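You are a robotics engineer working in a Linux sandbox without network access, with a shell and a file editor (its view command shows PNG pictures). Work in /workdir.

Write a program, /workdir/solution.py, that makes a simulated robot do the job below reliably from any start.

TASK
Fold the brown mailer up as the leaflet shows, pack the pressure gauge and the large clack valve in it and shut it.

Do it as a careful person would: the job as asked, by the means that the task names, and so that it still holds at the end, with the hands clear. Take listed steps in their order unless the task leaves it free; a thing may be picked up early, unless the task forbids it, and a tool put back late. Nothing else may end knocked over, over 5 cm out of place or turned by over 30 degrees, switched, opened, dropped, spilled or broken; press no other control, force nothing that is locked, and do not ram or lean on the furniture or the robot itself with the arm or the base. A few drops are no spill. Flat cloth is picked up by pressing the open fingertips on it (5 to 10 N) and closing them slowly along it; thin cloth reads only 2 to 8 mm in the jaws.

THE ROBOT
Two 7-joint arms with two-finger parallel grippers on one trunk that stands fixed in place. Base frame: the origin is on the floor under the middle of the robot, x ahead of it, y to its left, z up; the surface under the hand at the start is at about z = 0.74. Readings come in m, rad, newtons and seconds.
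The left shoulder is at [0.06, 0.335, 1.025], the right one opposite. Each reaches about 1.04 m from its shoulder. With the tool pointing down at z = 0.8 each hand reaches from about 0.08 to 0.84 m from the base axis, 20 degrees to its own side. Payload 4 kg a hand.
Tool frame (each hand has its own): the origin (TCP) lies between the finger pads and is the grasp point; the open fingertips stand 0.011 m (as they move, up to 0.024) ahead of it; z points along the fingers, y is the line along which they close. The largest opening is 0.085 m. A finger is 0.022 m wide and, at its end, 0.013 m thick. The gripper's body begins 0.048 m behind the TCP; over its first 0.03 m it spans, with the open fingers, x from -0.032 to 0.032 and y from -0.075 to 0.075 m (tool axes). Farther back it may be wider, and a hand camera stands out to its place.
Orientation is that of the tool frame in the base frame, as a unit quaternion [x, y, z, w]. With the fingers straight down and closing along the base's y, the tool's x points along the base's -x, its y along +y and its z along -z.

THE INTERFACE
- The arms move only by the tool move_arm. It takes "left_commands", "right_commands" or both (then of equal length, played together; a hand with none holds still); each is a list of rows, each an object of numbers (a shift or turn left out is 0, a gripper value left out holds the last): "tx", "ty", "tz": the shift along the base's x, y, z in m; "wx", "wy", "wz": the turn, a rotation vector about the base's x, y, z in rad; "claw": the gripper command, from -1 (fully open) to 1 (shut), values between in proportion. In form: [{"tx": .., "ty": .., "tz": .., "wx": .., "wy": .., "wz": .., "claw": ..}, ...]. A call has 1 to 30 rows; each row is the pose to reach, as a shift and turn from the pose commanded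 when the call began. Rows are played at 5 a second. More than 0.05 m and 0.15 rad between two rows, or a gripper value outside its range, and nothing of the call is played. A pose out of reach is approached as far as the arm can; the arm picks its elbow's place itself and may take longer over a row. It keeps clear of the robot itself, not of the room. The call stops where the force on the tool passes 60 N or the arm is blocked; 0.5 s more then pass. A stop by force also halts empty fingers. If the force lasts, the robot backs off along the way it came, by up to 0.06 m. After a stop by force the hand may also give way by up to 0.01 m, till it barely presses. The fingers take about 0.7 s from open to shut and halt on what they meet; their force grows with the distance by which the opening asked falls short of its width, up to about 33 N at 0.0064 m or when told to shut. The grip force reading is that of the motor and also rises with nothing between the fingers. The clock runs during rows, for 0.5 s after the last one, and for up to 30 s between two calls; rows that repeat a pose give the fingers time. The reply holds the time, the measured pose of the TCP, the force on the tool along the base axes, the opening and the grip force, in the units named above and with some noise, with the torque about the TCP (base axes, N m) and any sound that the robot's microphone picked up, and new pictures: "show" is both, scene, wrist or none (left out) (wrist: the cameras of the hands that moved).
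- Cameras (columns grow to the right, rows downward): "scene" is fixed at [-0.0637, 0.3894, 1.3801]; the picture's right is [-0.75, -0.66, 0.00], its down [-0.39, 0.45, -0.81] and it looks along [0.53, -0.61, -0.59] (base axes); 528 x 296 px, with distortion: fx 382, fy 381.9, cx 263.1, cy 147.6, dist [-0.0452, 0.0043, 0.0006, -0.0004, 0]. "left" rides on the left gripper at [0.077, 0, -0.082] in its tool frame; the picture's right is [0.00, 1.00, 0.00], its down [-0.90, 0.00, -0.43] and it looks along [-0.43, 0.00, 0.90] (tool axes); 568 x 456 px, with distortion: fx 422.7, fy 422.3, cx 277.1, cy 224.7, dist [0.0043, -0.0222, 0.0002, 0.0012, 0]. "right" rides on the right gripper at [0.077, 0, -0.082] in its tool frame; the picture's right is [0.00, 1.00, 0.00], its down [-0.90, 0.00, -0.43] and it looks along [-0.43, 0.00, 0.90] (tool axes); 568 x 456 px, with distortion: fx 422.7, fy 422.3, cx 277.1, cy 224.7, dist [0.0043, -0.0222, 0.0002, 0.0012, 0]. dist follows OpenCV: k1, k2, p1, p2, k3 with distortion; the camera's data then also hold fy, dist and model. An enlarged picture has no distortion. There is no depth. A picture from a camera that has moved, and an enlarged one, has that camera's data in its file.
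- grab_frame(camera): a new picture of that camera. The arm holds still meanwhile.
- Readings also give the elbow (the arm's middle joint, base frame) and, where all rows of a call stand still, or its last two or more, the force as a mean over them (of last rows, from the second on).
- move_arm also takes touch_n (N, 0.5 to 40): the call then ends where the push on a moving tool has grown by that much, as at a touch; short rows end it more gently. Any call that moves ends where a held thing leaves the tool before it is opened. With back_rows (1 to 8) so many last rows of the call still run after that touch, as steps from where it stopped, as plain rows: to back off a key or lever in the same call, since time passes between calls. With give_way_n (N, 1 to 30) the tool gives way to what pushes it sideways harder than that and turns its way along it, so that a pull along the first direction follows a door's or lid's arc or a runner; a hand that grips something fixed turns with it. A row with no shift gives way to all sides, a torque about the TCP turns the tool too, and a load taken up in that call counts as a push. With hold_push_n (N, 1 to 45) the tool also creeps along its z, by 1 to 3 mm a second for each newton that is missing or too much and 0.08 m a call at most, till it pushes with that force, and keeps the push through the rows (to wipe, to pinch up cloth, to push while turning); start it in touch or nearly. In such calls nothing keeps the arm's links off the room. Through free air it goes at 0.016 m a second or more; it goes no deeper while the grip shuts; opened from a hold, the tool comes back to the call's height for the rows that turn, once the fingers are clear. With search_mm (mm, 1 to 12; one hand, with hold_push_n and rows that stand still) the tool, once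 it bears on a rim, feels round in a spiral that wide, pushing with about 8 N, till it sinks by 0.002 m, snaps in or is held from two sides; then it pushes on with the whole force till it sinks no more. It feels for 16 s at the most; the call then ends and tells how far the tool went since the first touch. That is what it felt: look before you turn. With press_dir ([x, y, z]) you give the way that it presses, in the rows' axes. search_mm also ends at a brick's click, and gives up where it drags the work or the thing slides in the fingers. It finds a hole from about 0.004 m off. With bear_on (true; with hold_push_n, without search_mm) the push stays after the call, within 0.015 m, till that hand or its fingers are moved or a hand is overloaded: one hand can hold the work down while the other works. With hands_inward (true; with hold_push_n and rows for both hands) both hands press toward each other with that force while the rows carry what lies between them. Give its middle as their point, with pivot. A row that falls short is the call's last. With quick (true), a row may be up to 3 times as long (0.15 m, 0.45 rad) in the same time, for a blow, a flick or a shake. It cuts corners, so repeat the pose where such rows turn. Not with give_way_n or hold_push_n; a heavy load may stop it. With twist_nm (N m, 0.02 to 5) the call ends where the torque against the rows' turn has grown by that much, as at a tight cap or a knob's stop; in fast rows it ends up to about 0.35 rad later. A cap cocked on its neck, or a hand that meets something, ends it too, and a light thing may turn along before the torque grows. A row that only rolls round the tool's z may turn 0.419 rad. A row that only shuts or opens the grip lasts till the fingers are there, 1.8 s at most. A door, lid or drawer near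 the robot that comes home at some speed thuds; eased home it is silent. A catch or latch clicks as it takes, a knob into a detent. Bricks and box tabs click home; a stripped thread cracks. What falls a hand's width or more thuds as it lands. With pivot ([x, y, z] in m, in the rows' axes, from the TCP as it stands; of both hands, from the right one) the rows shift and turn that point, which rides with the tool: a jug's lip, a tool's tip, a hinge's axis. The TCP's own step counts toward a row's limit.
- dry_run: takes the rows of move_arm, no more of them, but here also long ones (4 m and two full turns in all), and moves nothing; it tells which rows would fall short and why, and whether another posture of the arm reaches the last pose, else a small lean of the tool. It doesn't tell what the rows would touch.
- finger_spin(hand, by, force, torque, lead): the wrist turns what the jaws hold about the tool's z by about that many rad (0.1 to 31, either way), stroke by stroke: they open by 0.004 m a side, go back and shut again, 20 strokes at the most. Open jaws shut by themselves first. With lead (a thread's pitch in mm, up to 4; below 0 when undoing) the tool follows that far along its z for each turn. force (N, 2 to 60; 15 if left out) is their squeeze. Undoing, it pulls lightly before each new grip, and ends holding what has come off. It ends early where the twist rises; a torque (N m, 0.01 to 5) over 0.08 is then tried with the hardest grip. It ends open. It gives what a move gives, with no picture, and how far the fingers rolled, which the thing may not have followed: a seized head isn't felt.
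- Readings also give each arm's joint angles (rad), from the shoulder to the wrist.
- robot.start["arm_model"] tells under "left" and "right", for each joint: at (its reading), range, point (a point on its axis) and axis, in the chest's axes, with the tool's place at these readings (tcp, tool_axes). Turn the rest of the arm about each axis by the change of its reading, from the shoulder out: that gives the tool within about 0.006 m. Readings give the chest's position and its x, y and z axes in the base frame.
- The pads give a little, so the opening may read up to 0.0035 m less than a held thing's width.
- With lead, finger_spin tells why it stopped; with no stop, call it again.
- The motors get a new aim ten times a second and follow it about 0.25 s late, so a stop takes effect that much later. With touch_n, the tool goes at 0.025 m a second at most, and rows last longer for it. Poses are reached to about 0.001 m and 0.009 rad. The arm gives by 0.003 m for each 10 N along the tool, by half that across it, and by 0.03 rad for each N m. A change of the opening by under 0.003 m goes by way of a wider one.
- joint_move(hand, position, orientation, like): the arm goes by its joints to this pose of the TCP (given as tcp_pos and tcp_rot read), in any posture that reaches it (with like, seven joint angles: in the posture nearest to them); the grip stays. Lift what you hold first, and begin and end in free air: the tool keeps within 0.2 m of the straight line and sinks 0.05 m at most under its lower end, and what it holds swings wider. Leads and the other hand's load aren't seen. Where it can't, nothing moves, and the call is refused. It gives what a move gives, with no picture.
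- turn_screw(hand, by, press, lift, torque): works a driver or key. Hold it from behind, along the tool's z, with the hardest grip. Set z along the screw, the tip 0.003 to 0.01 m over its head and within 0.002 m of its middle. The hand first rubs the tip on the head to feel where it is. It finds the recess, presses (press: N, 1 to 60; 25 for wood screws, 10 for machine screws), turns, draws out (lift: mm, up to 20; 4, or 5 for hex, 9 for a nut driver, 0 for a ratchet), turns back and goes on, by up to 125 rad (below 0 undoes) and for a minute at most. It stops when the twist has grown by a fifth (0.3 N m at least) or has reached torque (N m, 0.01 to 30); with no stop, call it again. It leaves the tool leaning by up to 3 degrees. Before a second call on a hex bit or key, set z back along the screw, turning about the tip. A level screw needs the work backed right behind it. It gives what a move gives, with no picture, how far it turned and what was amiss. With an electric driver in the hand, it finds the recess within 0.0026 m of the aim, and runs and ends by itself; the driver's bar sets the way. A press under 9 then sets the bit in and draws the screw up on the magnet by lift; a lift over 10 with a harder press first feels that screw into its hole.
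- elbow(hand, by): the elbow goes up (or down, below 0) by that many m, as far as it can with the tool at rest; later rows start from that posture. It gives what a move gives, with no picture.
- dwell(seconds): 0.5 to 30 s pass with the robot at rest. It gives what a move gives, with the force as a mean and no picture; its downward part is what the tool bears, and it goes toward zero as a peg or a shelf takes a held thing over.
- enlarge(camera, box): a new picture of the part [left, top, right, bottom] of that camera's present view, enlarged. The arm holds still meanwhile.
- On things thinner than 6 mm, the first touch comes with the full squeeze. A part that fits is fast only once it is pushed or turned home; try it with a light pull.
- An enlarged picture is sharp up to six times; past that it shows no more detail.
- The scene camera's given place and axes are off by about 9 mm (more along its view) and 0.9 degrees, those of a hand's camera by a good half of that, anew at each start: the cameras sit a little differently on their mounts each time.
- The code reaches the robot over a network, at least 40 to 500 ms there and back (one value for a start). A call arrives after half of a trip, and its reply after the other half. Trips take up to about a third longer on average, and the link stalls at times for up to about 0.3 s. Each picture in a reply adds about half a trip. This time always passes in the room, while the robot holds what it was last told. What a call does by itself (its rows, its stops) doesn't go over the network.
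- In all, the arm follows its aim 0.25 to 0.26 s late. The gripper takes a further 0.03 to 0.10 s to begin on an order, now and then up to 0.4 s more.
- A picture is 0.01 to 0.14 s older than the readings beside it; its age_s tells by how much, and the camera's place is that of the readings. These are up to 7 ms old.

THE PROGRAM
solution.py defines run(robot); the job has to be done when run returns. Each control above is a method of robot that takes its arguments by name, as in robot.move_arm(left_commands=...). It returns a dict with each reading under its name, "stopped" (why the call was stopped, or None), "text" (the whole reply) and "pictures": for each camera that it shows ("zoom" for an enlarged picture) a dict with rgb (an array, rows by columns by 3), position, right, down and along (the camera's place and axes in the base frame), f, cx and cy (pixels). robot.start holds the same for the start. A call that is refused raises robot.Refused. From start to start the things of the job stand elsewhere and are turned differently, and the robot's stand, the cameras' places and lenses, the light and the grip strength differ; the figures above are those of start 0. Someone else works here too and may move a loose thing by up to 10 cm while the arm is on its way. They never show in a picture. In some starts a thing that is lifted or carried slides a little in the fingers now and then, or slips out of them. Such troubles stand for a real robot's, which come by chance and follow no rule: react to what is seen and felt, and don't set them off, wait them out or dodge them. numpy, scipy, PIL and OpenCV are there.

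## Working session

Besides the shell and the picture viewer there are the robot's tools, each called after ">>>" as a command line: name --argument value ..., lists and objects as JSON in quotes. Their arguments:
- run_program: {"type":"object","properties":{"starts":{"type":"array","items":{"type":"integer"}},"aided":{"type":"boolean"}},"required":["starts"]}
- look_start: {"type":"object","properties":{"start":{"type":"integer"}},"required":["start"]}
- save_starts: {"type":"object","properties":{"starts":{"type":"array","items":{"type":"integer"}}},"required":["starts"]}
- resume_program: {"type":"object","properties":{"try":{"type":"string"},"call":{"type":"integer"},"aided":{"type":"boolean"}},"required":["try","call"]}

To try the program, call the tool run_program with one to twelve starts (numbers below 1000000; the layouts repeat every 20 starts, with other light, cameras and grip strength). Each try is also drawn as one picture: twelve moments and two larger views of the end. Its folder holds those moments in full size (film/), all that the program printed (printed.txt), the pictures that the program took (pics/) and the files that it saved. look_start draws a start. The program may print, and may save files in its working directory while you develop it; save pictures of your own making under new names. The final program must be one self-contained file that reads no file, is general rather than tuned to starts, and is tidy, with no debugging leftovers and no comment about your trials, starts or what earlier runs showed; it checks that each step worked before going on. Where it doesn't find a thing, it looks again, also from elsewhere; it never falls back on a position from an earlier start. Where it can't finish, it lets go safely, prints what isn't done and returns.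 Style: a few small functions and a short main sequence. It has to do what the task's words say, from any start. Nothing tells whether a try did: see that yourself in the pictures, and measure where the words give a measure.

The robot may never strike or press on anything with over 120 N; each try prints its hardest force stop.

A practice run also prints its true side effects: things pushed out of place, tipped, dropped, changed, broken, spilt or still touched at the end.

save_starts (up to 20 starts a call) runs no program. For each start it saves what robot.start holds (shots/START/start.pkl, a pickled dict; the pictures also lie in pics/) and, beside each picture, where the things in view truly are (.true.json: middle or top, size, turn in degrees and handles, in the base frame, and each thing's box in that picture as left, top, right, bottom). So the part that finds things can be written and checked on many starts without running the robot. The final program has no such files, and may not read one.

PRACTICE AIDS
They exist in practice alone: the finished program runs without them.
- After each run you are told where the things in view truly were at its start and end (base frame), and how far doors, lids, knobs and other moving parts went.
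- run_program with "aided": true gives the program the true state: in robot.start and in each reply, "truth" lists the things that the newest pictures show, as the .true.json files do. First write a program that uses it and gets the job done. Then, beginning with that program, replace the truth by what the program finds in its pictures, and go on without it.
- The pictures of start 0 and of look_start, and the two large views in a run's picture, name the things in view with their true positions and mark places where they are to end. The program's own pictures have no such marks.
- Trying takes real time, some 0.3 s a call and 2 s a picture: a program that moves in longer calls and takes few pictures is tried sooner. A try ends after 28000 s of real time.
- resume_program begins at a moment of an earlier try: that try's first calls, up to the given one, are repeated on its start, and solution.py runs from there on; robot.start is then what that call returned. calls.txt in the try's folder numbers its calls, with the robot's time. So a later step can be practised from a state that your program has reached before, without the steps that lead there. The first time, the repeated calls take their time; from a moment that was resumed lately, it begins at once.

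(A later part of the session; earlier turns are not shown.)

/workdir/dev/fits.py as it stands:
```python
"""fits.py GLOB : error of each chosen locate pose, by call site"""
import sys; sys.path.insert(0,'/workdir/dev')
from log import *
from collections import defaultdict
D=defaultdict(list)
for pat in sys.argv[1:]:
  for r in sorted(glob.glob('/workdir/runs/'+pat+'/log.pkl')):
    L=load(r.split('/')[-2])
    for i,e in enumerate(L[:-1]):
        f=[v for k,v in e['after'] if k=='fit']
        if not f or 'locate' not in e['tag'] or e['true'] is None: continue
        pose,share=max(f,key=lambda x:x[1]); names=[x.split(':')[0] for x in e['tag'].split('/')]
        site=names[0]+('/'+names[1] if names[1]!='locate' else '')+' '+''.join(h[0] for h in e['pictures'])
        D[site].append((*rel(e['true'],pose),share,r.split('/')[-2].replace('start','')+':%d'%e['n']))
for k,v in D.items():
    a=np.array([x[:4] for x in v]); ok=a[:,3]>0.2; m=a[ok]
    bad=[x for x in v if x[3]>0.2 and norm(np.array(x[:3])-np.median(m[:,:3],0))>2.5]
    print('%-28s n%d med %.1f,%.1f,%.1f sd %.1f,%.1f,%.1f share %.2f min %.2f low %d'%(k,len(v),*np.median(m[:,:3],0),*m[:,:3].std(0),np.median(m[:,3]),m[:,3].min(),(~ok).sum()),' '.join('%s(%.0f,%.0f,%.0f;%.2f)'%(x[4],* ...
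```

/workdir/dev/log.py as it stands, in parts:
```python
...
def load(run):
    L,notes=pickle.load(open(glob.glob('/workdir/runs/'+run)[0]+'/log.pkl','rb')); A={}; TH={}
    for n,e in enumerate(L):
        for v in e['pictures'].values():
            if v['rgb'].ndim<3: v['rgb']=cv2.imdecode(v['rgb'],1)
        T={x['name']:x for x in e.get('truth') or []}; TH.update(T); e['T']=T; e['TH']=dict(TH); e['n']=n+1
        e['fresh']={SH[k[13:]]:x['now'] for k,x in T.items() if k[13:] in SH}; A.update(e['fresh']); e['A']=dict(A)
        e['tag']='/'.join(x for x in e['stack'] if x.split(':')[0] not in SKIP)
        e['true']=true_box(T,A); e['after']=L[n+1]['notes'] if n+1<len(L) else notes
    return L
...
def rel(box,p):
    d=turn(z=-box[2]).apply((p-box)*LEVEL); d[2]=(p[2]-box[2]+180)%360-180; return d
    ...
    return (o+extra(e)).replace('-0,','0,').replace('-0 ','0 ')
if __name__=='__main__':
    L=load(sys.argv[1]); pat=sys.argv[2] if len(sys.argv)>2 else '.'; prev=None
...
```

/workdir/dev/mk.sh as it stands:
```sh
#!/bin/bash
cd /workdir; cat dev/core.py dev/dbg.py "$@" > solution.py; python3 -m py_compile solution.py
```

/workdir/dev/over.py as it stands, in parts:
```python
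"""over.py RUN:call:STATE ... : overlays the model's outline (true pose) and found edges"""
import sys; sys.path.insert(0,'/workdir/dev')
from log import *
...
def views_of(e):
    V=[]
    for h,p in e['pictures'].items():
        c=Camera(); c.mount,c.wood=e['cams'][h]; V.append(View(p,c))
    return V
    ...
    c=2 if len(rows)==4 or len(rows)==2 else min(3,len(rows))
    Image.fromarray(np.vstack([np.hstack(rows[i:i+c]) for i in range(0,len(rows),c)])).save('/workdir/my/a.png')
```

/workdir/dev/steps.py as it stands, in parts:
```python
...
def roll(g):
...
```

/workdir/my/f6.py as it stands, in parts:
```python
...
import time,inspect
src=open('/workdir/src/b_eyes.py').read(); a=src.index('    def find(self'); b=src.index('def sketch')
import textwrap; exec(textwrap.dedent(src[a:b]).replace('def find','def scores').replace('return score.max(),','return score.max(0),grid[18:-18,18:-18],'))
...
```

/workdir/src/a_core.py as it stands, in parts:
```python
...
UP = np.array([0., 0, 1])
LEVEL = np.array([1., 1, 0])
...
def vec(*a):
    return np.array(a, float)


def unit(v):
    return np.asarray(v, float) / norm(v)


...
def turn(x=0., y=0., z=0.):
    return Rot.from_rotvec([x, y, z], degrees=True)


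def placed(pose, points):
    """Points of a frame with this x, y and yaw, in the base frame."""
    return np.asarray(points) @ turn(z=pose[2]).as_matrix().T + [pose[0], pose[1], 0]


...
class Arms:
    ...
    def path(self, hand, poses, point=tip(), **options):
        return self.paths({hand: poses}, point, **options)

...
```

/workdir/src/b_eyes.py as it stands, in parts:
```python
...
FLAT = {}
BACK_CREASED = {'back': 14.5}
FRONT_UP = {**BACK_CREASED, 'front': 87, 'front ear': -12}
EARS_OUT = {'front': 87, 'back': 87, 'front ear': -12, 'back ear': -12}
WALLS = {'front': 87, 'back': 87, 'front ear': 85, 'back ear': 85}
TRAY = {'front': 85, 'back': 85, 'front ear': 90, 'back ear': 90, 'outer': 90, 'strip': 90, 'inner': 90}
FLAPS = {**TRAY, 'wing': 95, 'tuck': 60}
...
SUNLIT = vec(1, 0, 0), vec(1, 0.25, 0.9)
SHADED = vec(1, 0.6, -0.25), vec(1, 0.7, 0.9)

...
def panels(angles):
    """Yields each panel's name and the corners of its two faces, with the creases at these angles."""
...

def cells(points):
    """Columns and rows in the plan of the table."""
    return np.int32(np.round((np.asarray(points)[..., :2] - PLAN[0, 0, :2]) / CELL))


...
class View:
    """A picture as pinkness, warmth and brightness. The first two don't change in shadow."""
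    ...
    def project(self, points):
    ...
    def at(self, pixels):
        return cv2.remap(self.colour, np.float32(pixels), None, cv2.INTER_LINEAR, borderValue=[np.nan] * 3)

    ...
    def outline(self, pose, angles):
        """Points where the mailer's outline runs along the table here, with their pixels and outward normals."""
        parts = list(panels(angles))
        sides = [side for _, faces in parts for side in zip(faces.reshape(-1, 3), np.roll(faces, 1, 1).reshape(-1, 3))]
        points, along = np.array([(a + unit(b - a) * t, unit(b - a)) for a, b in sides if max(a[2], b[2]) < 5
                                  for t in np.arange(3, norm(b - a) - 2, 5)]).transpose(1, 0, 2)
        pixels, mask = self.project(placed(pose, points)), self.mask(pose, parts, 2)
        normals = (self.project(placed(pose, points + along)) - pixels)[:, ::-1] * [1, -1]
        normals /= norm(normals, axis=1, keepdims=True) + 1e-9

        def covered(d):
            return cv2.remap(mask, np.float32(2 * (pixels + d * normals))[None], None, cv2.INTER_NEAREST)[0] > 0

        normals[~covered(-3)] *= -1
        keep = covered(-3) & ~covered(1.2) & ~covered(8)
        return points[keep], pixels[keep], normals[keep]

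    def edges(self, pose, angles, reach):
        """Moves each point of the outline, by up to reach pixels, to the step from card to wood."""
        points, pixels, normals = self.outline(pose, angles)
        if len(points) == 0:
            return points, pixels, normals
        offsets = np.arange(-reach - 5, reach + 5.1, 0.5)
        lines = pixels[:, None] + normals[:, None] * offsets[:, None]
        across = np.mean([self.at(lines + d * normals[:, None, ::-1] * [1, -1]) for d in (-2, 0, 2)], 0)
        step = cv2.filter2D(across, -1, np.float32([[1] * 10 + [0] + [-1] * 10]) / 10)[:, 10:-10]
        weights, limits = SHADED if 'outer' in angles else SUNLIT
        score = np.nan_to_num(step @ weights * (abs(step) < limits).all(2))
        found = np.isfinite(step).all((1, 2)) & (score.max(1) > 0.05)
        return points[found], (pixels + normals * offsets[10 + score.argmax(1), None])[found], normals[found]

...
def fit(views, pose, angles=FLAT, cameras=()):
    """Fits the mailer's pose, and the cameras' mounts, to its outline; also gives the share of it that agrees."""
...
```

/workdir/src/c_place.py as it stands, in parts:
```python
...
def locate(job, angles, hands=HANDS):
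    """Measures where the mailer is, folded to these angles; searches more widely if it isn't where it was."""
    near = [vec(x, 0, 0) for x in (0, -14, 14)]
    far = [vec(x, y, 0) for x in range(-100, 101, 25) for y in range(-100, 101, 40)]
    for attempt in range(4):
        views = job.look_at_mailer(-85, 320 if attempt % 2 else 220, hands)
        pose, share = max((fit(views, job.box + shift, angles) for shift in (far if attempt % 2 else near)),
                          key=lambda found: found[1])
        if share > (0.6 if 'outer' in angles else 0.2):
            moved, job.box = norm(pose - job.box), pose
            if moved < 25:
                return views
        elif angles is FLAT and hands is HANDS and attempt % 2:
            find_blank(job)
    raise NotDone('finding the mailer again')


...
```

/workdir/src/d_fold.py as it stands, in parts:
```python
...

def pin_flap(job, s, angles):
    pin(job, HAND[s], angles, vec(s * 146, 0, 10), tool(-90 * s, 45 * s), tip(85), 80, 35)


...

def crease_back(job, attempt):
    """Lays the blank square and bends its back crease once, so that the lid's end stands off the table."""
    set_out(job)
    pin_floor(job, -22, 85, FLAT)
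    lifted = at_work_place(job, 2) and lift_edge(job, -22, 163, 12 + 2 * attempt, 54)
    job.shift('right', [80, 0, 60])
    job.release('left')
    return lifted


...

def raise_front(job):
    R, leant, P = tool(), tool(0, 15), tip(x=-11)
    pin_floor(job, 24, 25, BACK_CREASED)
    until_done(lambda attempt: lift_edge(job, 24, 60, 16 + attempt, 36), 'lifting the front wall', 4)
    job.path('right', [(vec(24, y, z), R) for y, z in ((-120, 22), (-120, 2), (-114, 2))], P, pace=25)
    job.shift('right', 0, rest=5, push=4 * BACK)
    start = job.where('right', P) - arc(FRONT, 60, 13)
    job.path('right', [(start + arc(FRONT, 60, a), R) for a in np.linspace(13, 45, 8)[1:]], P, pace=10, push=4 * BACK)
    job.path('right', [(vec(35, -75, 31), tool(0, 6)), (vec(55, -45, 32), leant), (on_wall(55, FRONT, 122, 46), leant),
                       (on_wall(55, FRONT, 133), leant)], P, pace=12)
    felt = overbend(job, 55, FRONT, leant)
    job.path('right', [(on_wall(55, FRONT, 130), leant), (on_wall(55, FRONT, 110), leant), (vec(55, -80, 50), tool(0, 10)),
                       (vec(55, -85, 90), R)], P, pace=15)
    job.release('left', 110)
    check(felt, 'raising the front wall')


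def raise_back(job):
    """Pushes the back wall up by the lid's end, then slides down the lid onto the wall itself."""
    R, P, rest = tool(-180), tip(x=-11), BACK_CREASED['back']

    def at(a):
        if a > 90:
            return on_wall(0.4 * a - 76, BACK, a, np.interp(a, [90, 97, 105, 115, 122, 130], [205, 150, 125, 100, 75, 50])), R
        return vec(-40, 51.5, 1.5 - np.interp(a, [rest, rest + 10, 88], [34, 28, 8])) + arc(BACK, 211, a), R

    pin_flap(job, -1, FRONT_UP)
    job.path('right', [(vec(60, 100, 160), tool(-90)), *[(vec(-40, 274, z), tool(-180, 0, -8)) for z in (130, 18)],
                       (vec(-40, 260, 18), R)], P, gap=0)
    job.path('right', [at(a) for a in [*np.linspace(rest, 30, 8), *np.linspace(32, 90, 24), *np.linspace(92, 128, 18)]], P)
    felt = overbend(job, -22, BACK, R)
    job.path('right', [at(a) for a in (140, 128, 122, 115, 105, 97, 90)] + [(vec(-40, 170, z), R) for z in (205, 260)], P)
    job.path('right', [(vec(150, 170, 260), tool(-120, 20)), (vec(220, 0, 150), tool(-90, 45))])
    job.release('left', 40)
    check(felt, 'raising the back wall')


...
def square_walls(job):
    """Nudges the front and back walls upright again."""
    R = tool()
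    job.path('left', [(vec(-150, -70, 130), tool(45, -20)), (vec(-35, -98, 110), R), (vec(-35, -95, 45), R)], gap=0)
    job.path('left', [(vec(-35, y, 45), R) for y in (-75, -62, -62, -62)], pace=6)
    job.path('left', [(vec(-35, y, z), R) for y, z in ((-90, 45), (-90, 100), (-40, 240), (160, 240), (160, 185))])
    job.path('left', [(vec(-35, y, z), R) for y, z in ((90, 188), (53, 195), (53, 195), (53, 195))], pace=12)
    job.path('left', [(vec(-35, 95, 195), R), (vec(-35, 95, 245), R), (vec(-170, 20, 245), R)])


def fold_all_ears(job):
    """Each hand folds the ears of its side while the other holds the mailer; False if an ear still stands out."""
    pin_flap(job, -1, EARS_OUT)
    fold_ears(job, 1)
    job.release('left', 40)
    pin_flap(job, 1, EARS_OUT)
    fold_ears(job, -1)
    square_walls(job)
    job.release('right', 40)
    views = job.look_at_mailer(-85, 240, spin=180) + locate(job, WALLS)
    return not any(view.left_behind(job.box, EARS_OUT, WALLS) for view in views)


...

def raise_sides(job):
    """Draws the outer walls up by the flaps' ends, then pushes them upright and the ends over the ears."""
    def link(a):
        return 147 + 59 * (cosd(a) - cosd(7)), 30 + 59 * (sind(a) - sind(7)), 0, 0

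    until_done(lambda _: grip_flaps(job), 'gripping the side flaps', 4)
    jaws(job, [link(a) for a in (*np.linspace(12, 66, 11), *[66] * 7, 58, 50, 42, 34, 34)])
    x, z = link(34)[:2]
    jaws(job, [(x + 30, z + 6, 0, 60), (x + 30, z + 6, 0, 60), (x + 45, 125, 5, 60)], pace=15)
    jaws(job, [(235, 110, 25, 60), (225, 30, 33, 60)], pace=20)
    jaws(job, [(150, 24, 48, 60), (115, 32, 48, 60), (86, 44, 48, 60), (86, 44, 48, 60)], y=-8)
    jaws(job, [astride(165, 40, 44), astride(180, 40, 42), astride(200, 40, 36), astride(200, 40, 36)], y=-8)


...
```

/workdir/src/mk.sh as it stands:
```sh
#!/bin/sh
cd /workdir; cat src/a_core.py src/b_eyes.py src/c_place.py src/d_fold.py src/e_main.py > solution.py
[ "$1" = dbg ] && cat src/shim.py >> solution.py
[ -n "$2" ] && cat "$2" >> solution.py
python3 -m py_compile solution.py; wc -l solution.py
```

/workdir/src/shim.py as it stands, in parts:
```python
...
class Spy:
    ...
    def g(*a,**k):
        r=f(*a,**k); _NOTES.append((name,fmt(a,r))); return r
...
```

```bash
cd /workdir && python3 - <<'E'
p='src/b_eyes.py'; s=open(p).read()
old="""        sides = [side for _, faces in parts for side in zip(faces.reshape(-1, 3), np.roll(faces, 1, 1).reshape(-1, 3))]
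"""
new="""        lying = [faces for name, faces in parts if name != 'floor' and faces[..., 2].max() < 5]
        sides = [side for faces in lying or [faces for _, faces in parts]
                 for side in zip(faces.reshape(-1, 3), np.roll(faces, 1, 1).reshape(-1, 3))]
"""
assert old in s
s=s.replace(old,new).replace('''"""Points where the mailer's outline runs along the table here, with their pixels and outward normals."""''','''"""Points on the outline of the panels that lie flat, or else of the walls' feet; their pixels and normals."""''')
open(p,'w').write(s)
E
cat > dev/refit.py <<'E'
"""refit.py GLOB : redoes each logged locate with the present source"""
import sys; sys.path.insert(0,'/workdir/dev')
from over import *
from collections import defaultdict
from multiprocessing import Pool
def state(names,e):
    if 'pin_flap' in names: return FRONT_UP if names[0]=='raise_back' else EARS_OUT
    if names[0]=='raise_front': return BACK_CREASED
    if names[0] in('fold_all_ears','raise_sides'): return WALLS
    if names[0] in('survey','crease_back'): return FLAT
    return FLAPS if e['A'].get('T',0)>20 else TRAY
def one(r):
    L=load(r.split('/')[-2]); out=[]
    for i,e in enumerate(L[:-1]):
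        f=[v for k,v in e['after'] if k=='fit']
        if len(f)!=3 or 'locate' not in e['tag'] or e['true'] is None: continue
        names=[x.split(':')[0] for x in e['tag'].split('/')]; st=state(names,e)
        if st is FLAT and 'pin' not in names: continue
        V=views_of(e); pose,share=max((fit(V,e['box']+[x,0,0],st) for x in (0,-14,14)),key=lambda x:x[1])
        site=names[0]+('/'+names[1] if names[1]!='locate' else '')+' '+''.join(h[0] for h in e['pictures'])
        out.append((site,(*rel(e['true'],pose),share,r.split('/')[-2].replace('start','')+':%d'%e['n'])))
    return out
if __name__=='__main__':
    D=defaultdict(list)
    for out in Pool().map(one,[r for pat in sys.argv[1:] for r in sorted(glob.glob('/workdir/runs/'+pat+'/log.pkl'))]):
        for k,v in out: D[k].append(v)
    for k,v in D.items():
        a=np.array([x[:4] for x in v]); ok=a[:,3]>0.2; m=a[ok]
        bad=[x for x in v if x[3]>0.2 and norm(np.array(x[:3])-np.median(m[:,:3],0))>2.5]
        print('%-28s n%d med %.1f,%.1f,%.1f sd %.1f,%.1f,%.1f share %.2f min %.2f low %d'%(k,len(v),*np.median(m[:,:3],0),*m[:,:3].std(0),np.median(m[:,3]),m[:,3].min(),(~ok).sum()),' '.join('%s(%.0f,%.0f,%.0f;%.2f)'%(x[4],*x[:4]) for x in bad[:6]))
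E
nproc; time OMP_NUM_THREADS=1 python3 dev/refit.py '06[78]_*'; python3 dev/log.py 068_start48 219-232 'F B'| cut -c1-260
```

```text
2
crease_back/pin_floor r      n21 med 0.4,-0.7,0.1 sd 0.7,0.5,0.1 share 0.59 min 0.44 low 0 
raise_front/pin_floor r      n21 med 0.3,-0.0,0.0 sd 0.7,0.6,0.2 share 0.49 min 0.25 low 0 
raise_back/pin_flap r        n22 med 0.3,-0.4,0.1 sd 0.7,0.7,0.2 share 0.77 min 0.56 low 0 
fold_all_ears/pin_flap r     n21 med 0.1,-0.4,0.0 sd 0.7,1.0,0.3 share 0.79 min 0.49 low 0 
fold_all_ears/pin_flap l     n28 med -0.7,0.0,-0.0 sd 0.5,1.2,0.4 share 0.74 min 0.44 low 0 067_27:141(-2,6,2;0.44)
fold_all_ears rl             n21 med -0.0,-0.2,-0.0 sd 0.6,0.3,0.2 share 0.76 min 0.47 low 0 
locate/look rl               n25 med 0.1,-0.0,-0.1 sd 0.4,0.4,0.3 share 0.98 min 0.88 low 0 
fold_flaps rl                n32 med -0.0,-0.1,0.0 sd 0.4,2.6,0.2 share 0.98 min 0.88 low 0 068_48:222(0,-15,0;0.91)
pack/pack rl                 n24 med 0.1,-0.2,-0.0 sd 0.4,0.3,0.2 share 0.98 min 0.84 low 0 
raise_sides/grip_flaps rl    n1 med 0.1,0.3,-0.2 sd 0.0,0.0,0.0 share 0.70 min 0.70 low 0 
219 t581 pack:1123 L -171,-40,142.2 g84.9 f0,-1,0 | F=86 box-4,0,-0.5
220 t582 fold_flaps:990/locate:512/look:467 L -170,-39,220.4 g84.9 f-1,0,1 R 164,-41,219.7 g84.9 f0,0,0 | box-4,0,-0.4
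221 t584 look:468 L -171,-38,220.1 g84.9 f0,1,0 R 170,-41,219.8 g84.9 f0,0,0 | box-4,0,-0.4
222 t584 look:469 L -171,-38,220.1 g84.9 f1,-1,0 R 170,-41,219.7 g84.9 f0,1,0 | box-4,0,-0.4 FIT 0.88 err 0.3,-0.7,0.3 FIT 0.91 err 0.4,-14.8,0.1 FIT 0.88 err 0.3,-0.8,0.3
223 t590 fold_flaps:991 L -192,20,173.1 g45.0 f0,-1,0 R 118,61,187.1 g45.3 f0,1,1 | box0,15,-0.1
224 t592 fold_flaps:993 R 54,61,124.4 g45.3 f0,-1,0 | B=86 F=86 box0,15,-0.3
225 t594 fold_flaps:994 R 51,61,121.6 g2.9 f0,-1,0 | B=86 F=86 box0,5,-0.3
226 t597 fold_wing:960 L -104,113,108.7 g59.8 f0,0,0 | B=86 box1,5,-0.2
227 t602 fold_wing:961 L -50,62,107.7 g59.8 f-2,-1,0 | B=86 box1,5,-0.2
228 t604 fold_wing:963 L -50,58,105.3 g7.0 f1,1,1 | B=86 box1,4,0.5
229 t605 fold_flaps:998 R 52,61,122.6 g30.1 f0,0,0 | B=86 box1,4,0.8
230 t607 fold_flaps:999 R 138,60,209.9 g30.1 f0,0,1 | B=86 F=86 box1,4,0.8
231 t609 fold_wing:960 R 104,114,109.0 g60.1 f0,0,0 | B=86 box1,4,0.8
real	1m26.825s
user	2m33.715s
sys	0m0.949s
```

```bash
cd /workdir && cat > my/g5.py <<'E'
import sys; sys.path.insert(0,'/workdir/dev')
from over import *
ims=[]
for run,n,st,reach in (('068_start48',222,TRAY,28),('067_start27',141,EARS_OUT,28),('068_start43',240,TRAY,28)):
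    e=load(run)[n-1]
    for v in views_of(e):
        im=v.lens['rgb'].copy()
        for p in v.outline(e['box'],st)[1]: cv2.circle(im,tuple(np.int32(np.round(p))),0,(255,0,0),-1)
        for p in v.edges(e['box'],st,reach)[1]: cv2.circle(im,tuple(np.int32(np.round(p))),1,(0,255,0),-1)
        ims.append(im)
ims.append(im*0)
Image.fromarray(np.vstack([np.hstack(ims[:3]),np.hstack(ims[3:])])).save('my/a.png')
E
python3 my/g5.py
```

```text
(no output)
```

View /workdir/my/a.png

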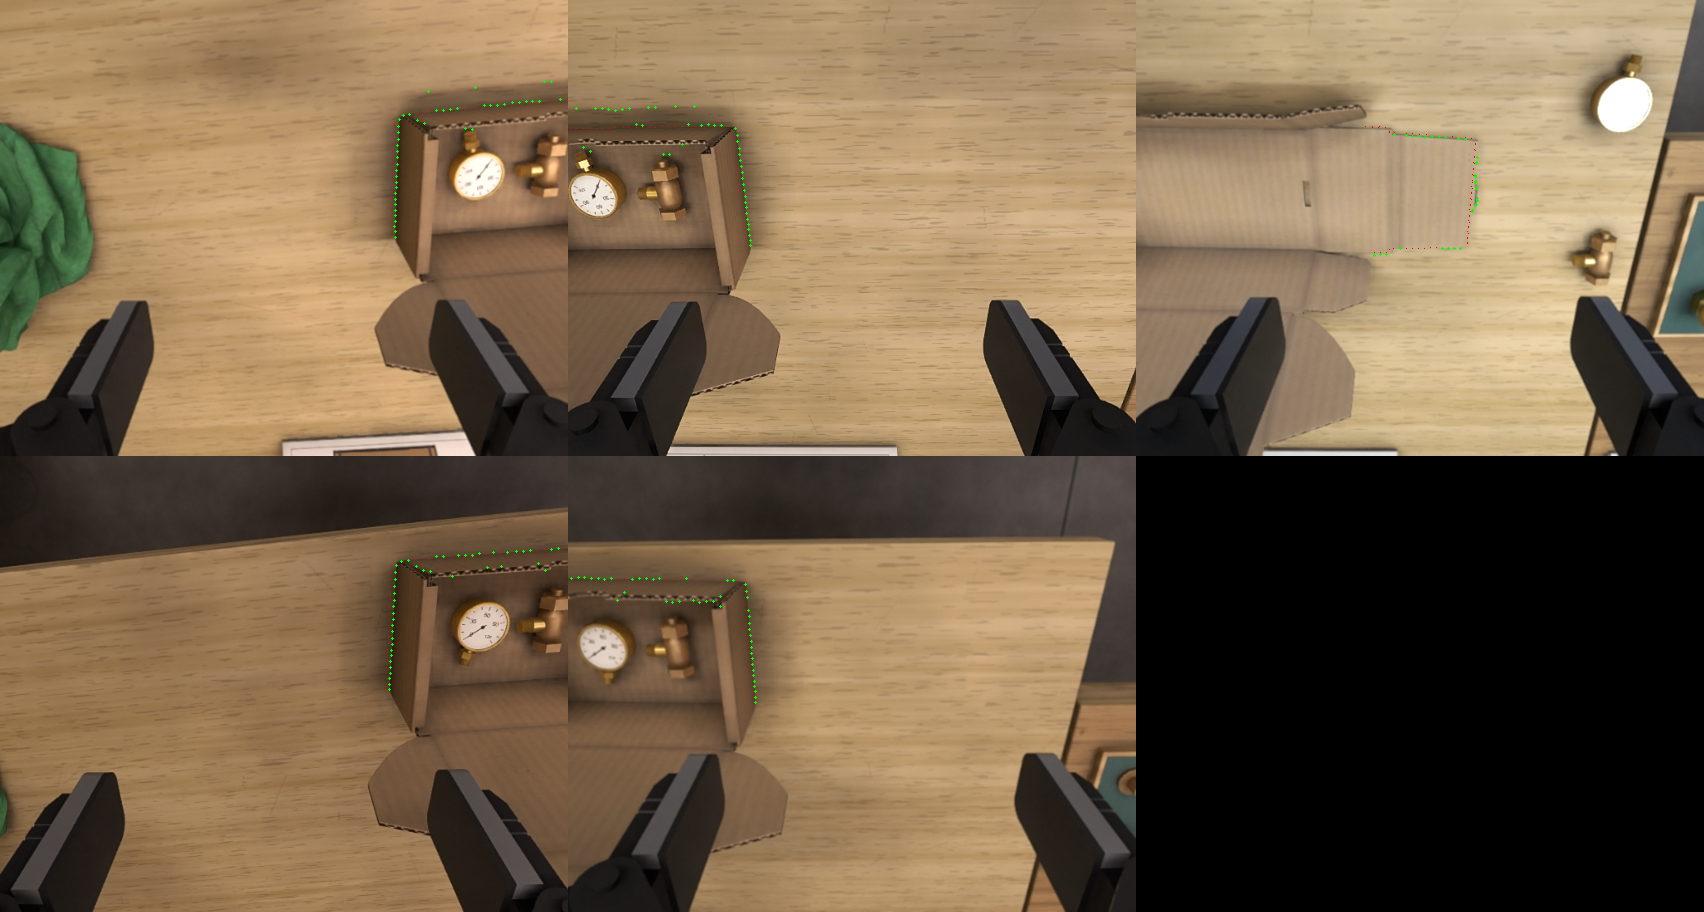

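```bash
cd /workdir && cat > my/g6.py <<'E'
import sys; sys.path.insert(0,'/workdir/dev')
from over import *
out=[]
for r in sorted(glob.glob('/workdir/runs/06[78]_*/log.pkl')):
    L=load(r.split('/')[-2])
    for e in L[:-1]:
        if not e['pictures'] or 'locate' not in e['tag'] or e['true'] is None or e['A'].get('ri',0)<60: continue
        out.append(dict(name=r.split('/')[-2].replace('start','')+':%d'%e['n'],pictures={h:dict(p,rgb=cv2.imencode('.png',p['rgb'])[1]) for h,p in e['pictures'].items()},cams=e['cams'],true=e['true'],box=e['box'],flaps=e['A'].get('T',0)>20))
pickle.dump(out,open('my/trays.pkl','wb')); print(len(out))
E
python3 my/g6.py; ls -la my/trays.pkl; cat > my/g7.py <<'E'
import sys; sys.path.insert(0,'/workdir/dev')
from over import *
D=pickle.load(open('my/trays.pkl','rb'))
W,H=420,260; img=np.full((2*H,3*W,3),255,np.uint8); off=np.arange(-30,30.1,.5)
for e in D:
    for p in e['pictures'].values(): p['rgb']=cv2.imdecode(p['rgb'],1)
    for v in views_of(e):
        pts,pix,nor=v.outline(e['true'],TRAY)
        for row,sel in enumerate(((pts[:,1]<-50)&(abs(pts[:,0])<70),(abs(pts[:,0])>80)&(abs(pts[:,1])<40))):
            c=np.nanmedian(v.at(pix[sel][:,None]+nor[sel][:,None]*off[:,None]),0); c=c-c[68]
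            for k,sc in enumerate((400,250,120)):
                P=np.c_[k*W+W/2+off*6.5,row*H+H/2-sc*c[:,k]]; P=P[np.isfinite(P).all(1)]
                hot='068_48:222' in e['name']
                cv2.polylines(img,[np.int32(P)],False,(255,0,0) if hot else (90,90,160),2 if hot else 1)
for k in range(3): img[:,k*W+W//2]=0
Image.fromarray(img).save('my/a.png')
E
python3 my/g7.py 2>/dev/null
```

```text
81
-rw-r--r-- 1 agent agent 44807013 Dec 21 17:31 my/trays.pkl
```

View /workdir/my/a.png

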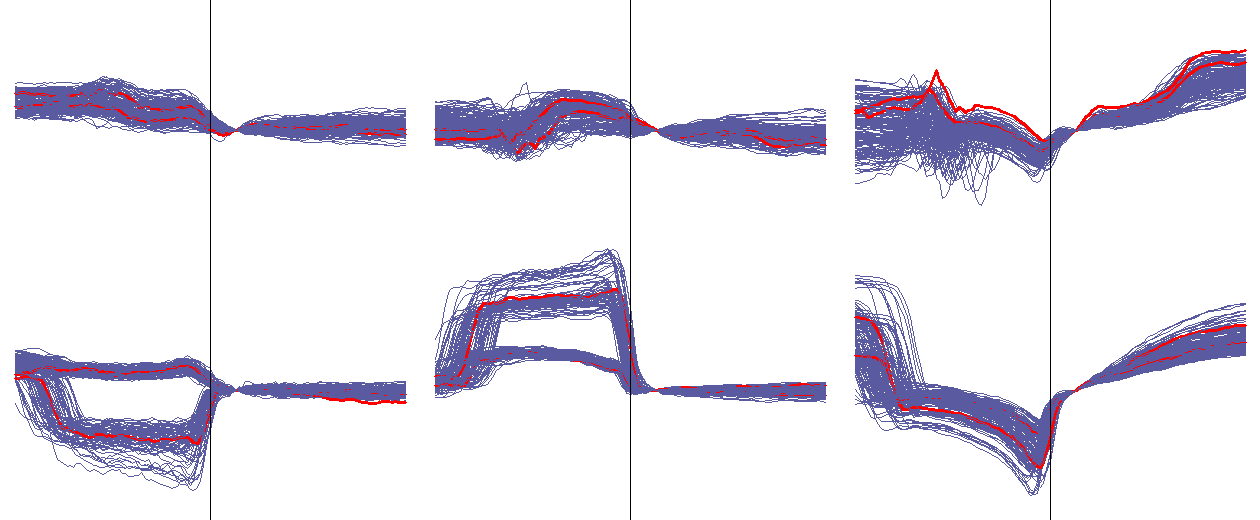

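```bash
cd /workdir && cat > my/g8.py <<'E'
import sys; sys.path.insert(0,'/workdir/dev')
import over
from over import *
from multiprocessing import Pool
D=pickle.load(open('my/trays.pkl','rb'))
CFG={}
def outline(self, pose, angles):
    parts = list(panels(angles))
    sides = [(a,b) for name, faces in parts for a,b in zip(faces.reshape(-1, 3), np.roll(faces, 1, 1).reshape(-1, 3)) if max(a[2], b[2]) < 5 or CFG['outer'] and name=='outer']
    points, along = np.array([(a + unit(b - a) * t, unit(b - a)) for a, b in sides for t in np.arange(3, norm(b - a) - 2, 5)]).transpose(1, 0, 2)
    pixels, mask = self.project(placed(pose, points)), self.mask(pose, parts, 2)
    normals = (self.project(placed(pose, points + along)) - pixels)[:, ::-1] * [1, -1]
    normals /= norm(normals, axis=1, keepdims=True) + 1e-9
    def covered(d): return cv2.remap(mask, np.float32(2 * (pixels + d * normals))[None], None, cv2.INTER_NEAREST)[0] > 0
    normals[~covered(-3)] *= -1
    keep = covered(-3) & ~covered(1.2) & ~covered(8)
    return points[keep], pixels[keep], normals[keep]
def edges(self, pose, angles, reach):
    points, pixels, normals = self.outline(pose, angles)
    if len(points) == 0: return points, pixels, normals
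    K=np.float32([CFG['kernel']]); n=K.shape[1]//2
    offsets = np.arange(-reach - n/2, reach + n/2+.1, 0.5)
    lines = pixels[:, None] + normals[:, None] * offsets[:, None]
    across = np.mean([self.at(lines + d * normals[:, None, ::-1] * [1, -1]) for d in (-2, 0, 2)], 0)
    step = cv2.filter2D(across, -1, K)[:, n:-n]
    weights, limits = CFG['w'],SHADED[1]
    score = np.nan_to_num(step @ weights * (abs(step) < limits).all(2))
    found = np.isfinite(step).all((1, 2)) & (score.max(1) > CFG['th'])
    score=score*(1-CFG['near']*(offsets[n:-n]/28)**2)
    return points[found], (pixels + normals * offsets[n + score.argmax(1), None])[found], normals[found]
View.outline=outline; View.edges=edges
k5=[.1]*10+[0]+[-.1]*10
ks=[-.05]*10+[.15]*10+[0]+[-.15]*10+[.05]*10
base=dict(outer=False,kernel=k5,w=SHADED[0],th=.05,near=0)
V={'A':{},'B':dict(outer=True),'C':dict(outer=True,kernel=ks),'D':dict(outer=True,w=vec(1,.6,-.08),th=.04),'E':dict(outer=True,w=vec(1,.6,-.08),th=.04,kernel=ks),'F':dict(outer=True,near=.5),'G':dict(outer=True,w=vec(1,.6,-.15),near=.5,th=.04)}
def one(a):
    k,i=a; CFG.update(base); CFG.update(V[k]); e=dict(D[i]); e['pictures']={h:dict(p,rgb=cv2.imdecode(p['rgb'],1)) for h,p in e['pictures'].items()}
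    W=views_of(e); o=[]
    for d in ((0,0,0),(-5,-10,1),(5,10,-1)):
        pose,share=fit(W,e['true']+turn(z=e['true'][2]).apply(vec(*d)*LEVEL)+d[2]*UP,FLAPS if e['flaps'] else TRAY); o.append((*rel(e['true'],pose),share))
    return o
if __name__=='__main__':
  with Pool(2) as P:
    for k in sys.argv[1:]:
        a=np.array(P.map(one,[(k,i) for i in range(len(D))])); bad=norm(a[...,:3],axis=2)>2.5; g=a[~bad]
        print(k,'bad',bad.sum(0),'bad shares',np.sort(a[bad][:,3]).round(2)[::-1][:6],'good med',np.median(g,0).round(2),'sd',g.std(0).round(2),'min share %.2f'%g[:,3].min(),flush=True)
E
time OMP_NUM_THREADS=1 python3 my/g8.py A B C D E F G
```

```text
A bad [0 0 1] bad shares [0.68] good med [ 0.04 -0.14 -0.01  0.98] sd [0.39 0.33 0.24 0.04] min share 0.84
B bad [0 0 0] bad shares [] good med [ 0.01 -0.18 -0.01  0.97] sd [0.39 0.33 0.23 0.03] min share 0.86
C bad [2 0 6] bad shares [0.56 0.56 0.55 0.53 0.51 0.5 ] good med [ 0.02 -0.14 -0.01  0.96] sd [0.43 0.34 0.23 0.04] min share 0.82
D bad [0 0 0] bad shares [] good med [ 0.05  0.11 -0.04  0.97] sd [0.48 0.33 0.24 0.06] min share 0.73
E bad [0 0 1] bad shares [0.5] good med [ 0.1   0.13 -0.04  0.95] sd [0.48 0.34 0.24 0.07] min share 0.70
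F bad [0 0 1] bad shares [0.55] good med [ 0.02 -0.18 -0.    0.97] sd [0.39 0.34 0.23 0.03] min share 0.86
G bad [0 0 0] bad shares [] good med [ 0.05 -0.04 -0.03  0.97] sd [0.42 0.33 0.23 0.03] min share 0.83
real	4m38.661s
user	8m34.442s
sys	0m2.291s
```

```bash
cd /workdir && python3 - <<'E'
p='src/b_eyes.py'; s=open(p).read()
old=s[s.index("    def outline(self, pose, angles):"):s.index("        normals = (self.project(placed(pose, points + along))")]
new='''    def outline(self, pose, angles):
        """Points where sure edges form the mailer's outline in this view, with their pixels and outward normals."""
        points, along = np.array([(a + unit(b - a) * t, unit(b - a)) for a, b in sure_edges(angles)
                                  for t in np.arange(3, norm(b - a) - 2, 5)]).transpose(1, 0, 2)
        pixels, mask = self.project(placed(pose, points)), self.mask(pose, panels(angles), 2)
'''
s=s.replace(old,new)
s=s.replace('''def cells(points):''','''def sure_edges(angles):
    """Yields the edges of the panels that lie flat; once the sides are up, the walls' feet and the sides' ends."""
    for name, faces in panels(angles):
        lying = name != 'floor' and faces[..., 2].max() < 5
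        for a, b in zip(faces.reshape(-1, 3), np.roll(faces, 1, 1).reshape(-1, 3)):
            if lying or 'outer' in angles and (name == 'outer' or max(a[2], b[2]) < 5):
                yield a, b


def cells(points):''')
s=s.replace("SHADED = vec(1, 0.6, -0.25)","SHADED = vec(1, 0.6, -0.15)").replace("(score.max(1) > 0.05)","(score.max(1) > 0.04)")
open(p,'w').write(s)
E
sed -i "s/if st is FLAT and 'pin' not in names: continue/if st is FLAT and 'pin' not in names and e['n']>30: continue/" dev/refit.py
time OMP_NUM_THREADS=1 python3 dev/refit.py '06[78]_*'; cat > my/g9.py <<'E'
import sys; sys.path.insert(0,'/workdir/dev')
from over import *
for run,n,st in (('068_start48',222,TRAY),('068_start43',264,FLAPS),('067_start27',141,EARS_OUT)):
    e=load(run)[n-1]; V=views_of(e)
    for d in ((0,-15,0),(0,-25,0),(0,15,0),(14,0,0),(-14,0,0),(0,0,0)):
        pose,share=fit(V,e['true']+turn(z=e['true'][2]).apply(d),st); print(d,rel(e['true'],pose).round(1),round(share,2),end=' | ')
    print()
E
python3 my/g9.py
```

```text
survey rl                    n21 med 0.1,-0.3,-0.1 sd 0.4,0.3,0.1 share 0.74 min 0.45 low 0 
crease_back/pin_floor r      n21 med 0.3,-0.6,0.1 sd 0.7,0.4,0.1 share 0.70 min 0.50 low 0 
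raise_front/pin_floor r      n21 med 0.1,-0.2,0.2 sd 0.7,0.6,0.2 share 0.68 min 0.36 low 0 
raise_back/pin_flap r        n22 med 0.4,-0.2,0.0 sd 0.7,0.7,0.2 share 0.88 min 0.68 low 0 
fold_all_ears/pin_flap r     n21 med 0.2,-0.3,-0.0 sd 0.7,0.9,0.3 share 0.88 min 0.67 low 0 
fold_all_ears/pin_flap l     n28 med -0.6,0.0,-0.0 sd 0.5,0.5,0.2 share 0.88 min 0.76 low 0 
fold_all_ears rl             n21 med -0.0,-0.2,-0.0 sd 0.5,0.3,0.2 share 0.89 min 0.72 low 0 
locate/look rl               n25 med 0.1,-0.0,-0.0 sd 0.4,0.4,0.3 share 0.98 min 0.84 low 0 
fold_flaps rl                n32 med -0.0,-0.1,0.0 sd 0.4,0.3,0.2 share 0.98 min 0.85 low 0 
crease_back/set_out rl       n7 med -0.2,-0.3,0.1 sd 0.5,0.2,0.1 share 0.74 min 0.72 low 2 
pack/pack rl                 n24 med 0.0,-0.1,0.0 sd 0.4,0.3,0.2 share 0.98 min 0.90 low 0 
raise_sides/grip_flaps rl    n1 med 0.3,0.3,-0.2 sd 0.0,0.0,0.0 share 0.87 min 0.87 low 0 
(0, -15, 0) [ 0.4 -0.3  0.3] 0.94 | (0, -25, 0) [  0.3 -14.9   0.1] 0.73 | (0, 15, 0) [ 0.3 -0.4  0.2] 0.95 | (14, 0, 0) [ 0.3 -0.3  0.2] 0.93 | (-14, 0, 0) [ 0.4 -0.3  0.3] 0.94 | (0, 0, 0) [ 0.3 -0.3  0.2] 0.93 | 
(0, -15, 0) [-0.6  0.1  0. ] 0.98 | (0, -25, 0) [-0.6  0.1  0. ] 0.98 | (0, 15, 0) [-0.7  0.1 -0. ] 0.99 | (14, 0, 0) [-0.6  0.1  0. ] 0.98 | (-14, 0, 0) [-0.7  0.1 -0. ] 0.99 | (0, 0, 0) [-0.7  0.1 -0. ] 0.99 | 
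(0, -15, 0) [-1.   0.4 -0.2] 0.84 | (0, -25, 0) [-1.   0.2 -0.3] 0.73 | (0, 15, 0) [-1.   0.6 -0.2] 0.79 | (14, 0, 0) [-1.1  0.3 -0.2] 0.86 | (-14, 0, 0) [-1.   0.3 -0.3] 0.72 | (0, 0, 0) [-1.   0.6 -0.2] 0.77 | 
real	2m19.044s
user	4m1.150s
sys	0m1.181s
```

```bash
cd /workdir && cat > my/h1.py <<'E'
import sys; sys.path.insert(0,'/workdir/dev')
from refit import *
def two(r):
    L=load(r.split('/')[-2]); out=[]; rng=np.random.default_rng(len(L)); seen=set()
    for i,e in enumerate(L[:-1]):
        f=[v for k,v in e['after'] if k=='fit']
        if len(f)!=3 or 'locate' not in e['tag'] or e['true'] is None: continue
        names=[x.split(':')[0] for x in e['tag'].split('/')]; st=state(names,e)
        site=('FLAT' if st is FLAT else 'BC' if st is BACK_CREASED else 'TRAY' if 'outer' in st else 'flap')+str(len(e['pictures']))
        if site in seen: continue
        seen.add(site); V=views_of(e)
        for _ in range(6):
            a=rng.uniform(0,6.3); d=rng.uniform(30,100)*vec(np.cos(a),np.sin(a),0)+rng.normal(0,3)*UP
            try: pose,share=fit(V,e['true']+d,st)
            except Exception as x: print('EXC',site,d,repr(x)); continue
            out.append((site,norm(rel(e['true'],pose)),share))
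    return out
if __name__=='__main__':
    D=defaultdict(list)
    for out in Pool().map(two,sorted(glob.glob('/workdir/runs/068*/log.pkl'))):
        for k,*v in out: D[k].append(v)
    for k,v in D.items():
        a=np.array(v); bad=a[:,0]>4; print(k,'right',(~bad).sum(),'min %.2f'%a[~bad,1].min(),'wrong',bad.sum(),np.sort(a[bad,1])[::-1][:8].round(2))
E
time OMP_NUM_THREADS=1 python3 my/h1.py
```

```text
FLAT2 right 26 min 0.29 wrong 46 [0.2  0.17 0.14 0.14 0.13 0.13 0.13 0.13]
FLAT1 right 15 min 0.50 wrong 57 [0.19 0.18 0.16 0.13 0.13 0.13 0.12 0.12]
BC1 right 12 min 0.47 wrong 60 [0.21 0.2  0.17 0.17 0.16 0.16 0.16 0.15]
flap1 right 11 min 0.65 wrong 61 [0.36 0.33 0.33 0.29 0.2  0.2  0.2  0.2 ]
flap2 right 21 min 0.73 wrong 51 [0.54 0.51 0.29 0.25 0.24 0.23 0.22 0.21]
TRAY2 right 5 min 0.96 wrong 67 [0.53 0.53 0.52 0.49 0.49 0.47 0.46 0.45]
real	1m21.218s
user	2m34.648s
sys	0m0.530s
```

```bash
cd /workdir && python3 - <<'E'
p='src/c_place.py'; s=open(p).read()
s=s.replace("if share > (0.6 if 'outer' in angles else 0.2):","if share > (0.6 if 'front' in angles else 0.25) * (1 - attempt / 10):"); open(p,'w').write(s)
p='src/d_fold.py'; s=open(p).read()
s=s.replace("for y in (-75, -62, -62, -62)]","for y in (-78, -65, -65, -65)]").replace("((90, 188), (53, 195), (53, 195), (53, 195))","((90, 188), (50, 195), (50, 195), (50, 195))"); open(p,'w').write(s)
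E
rm my/trays.pkl; src/mk.sh dbg
```

```text
1141 solution.py
```

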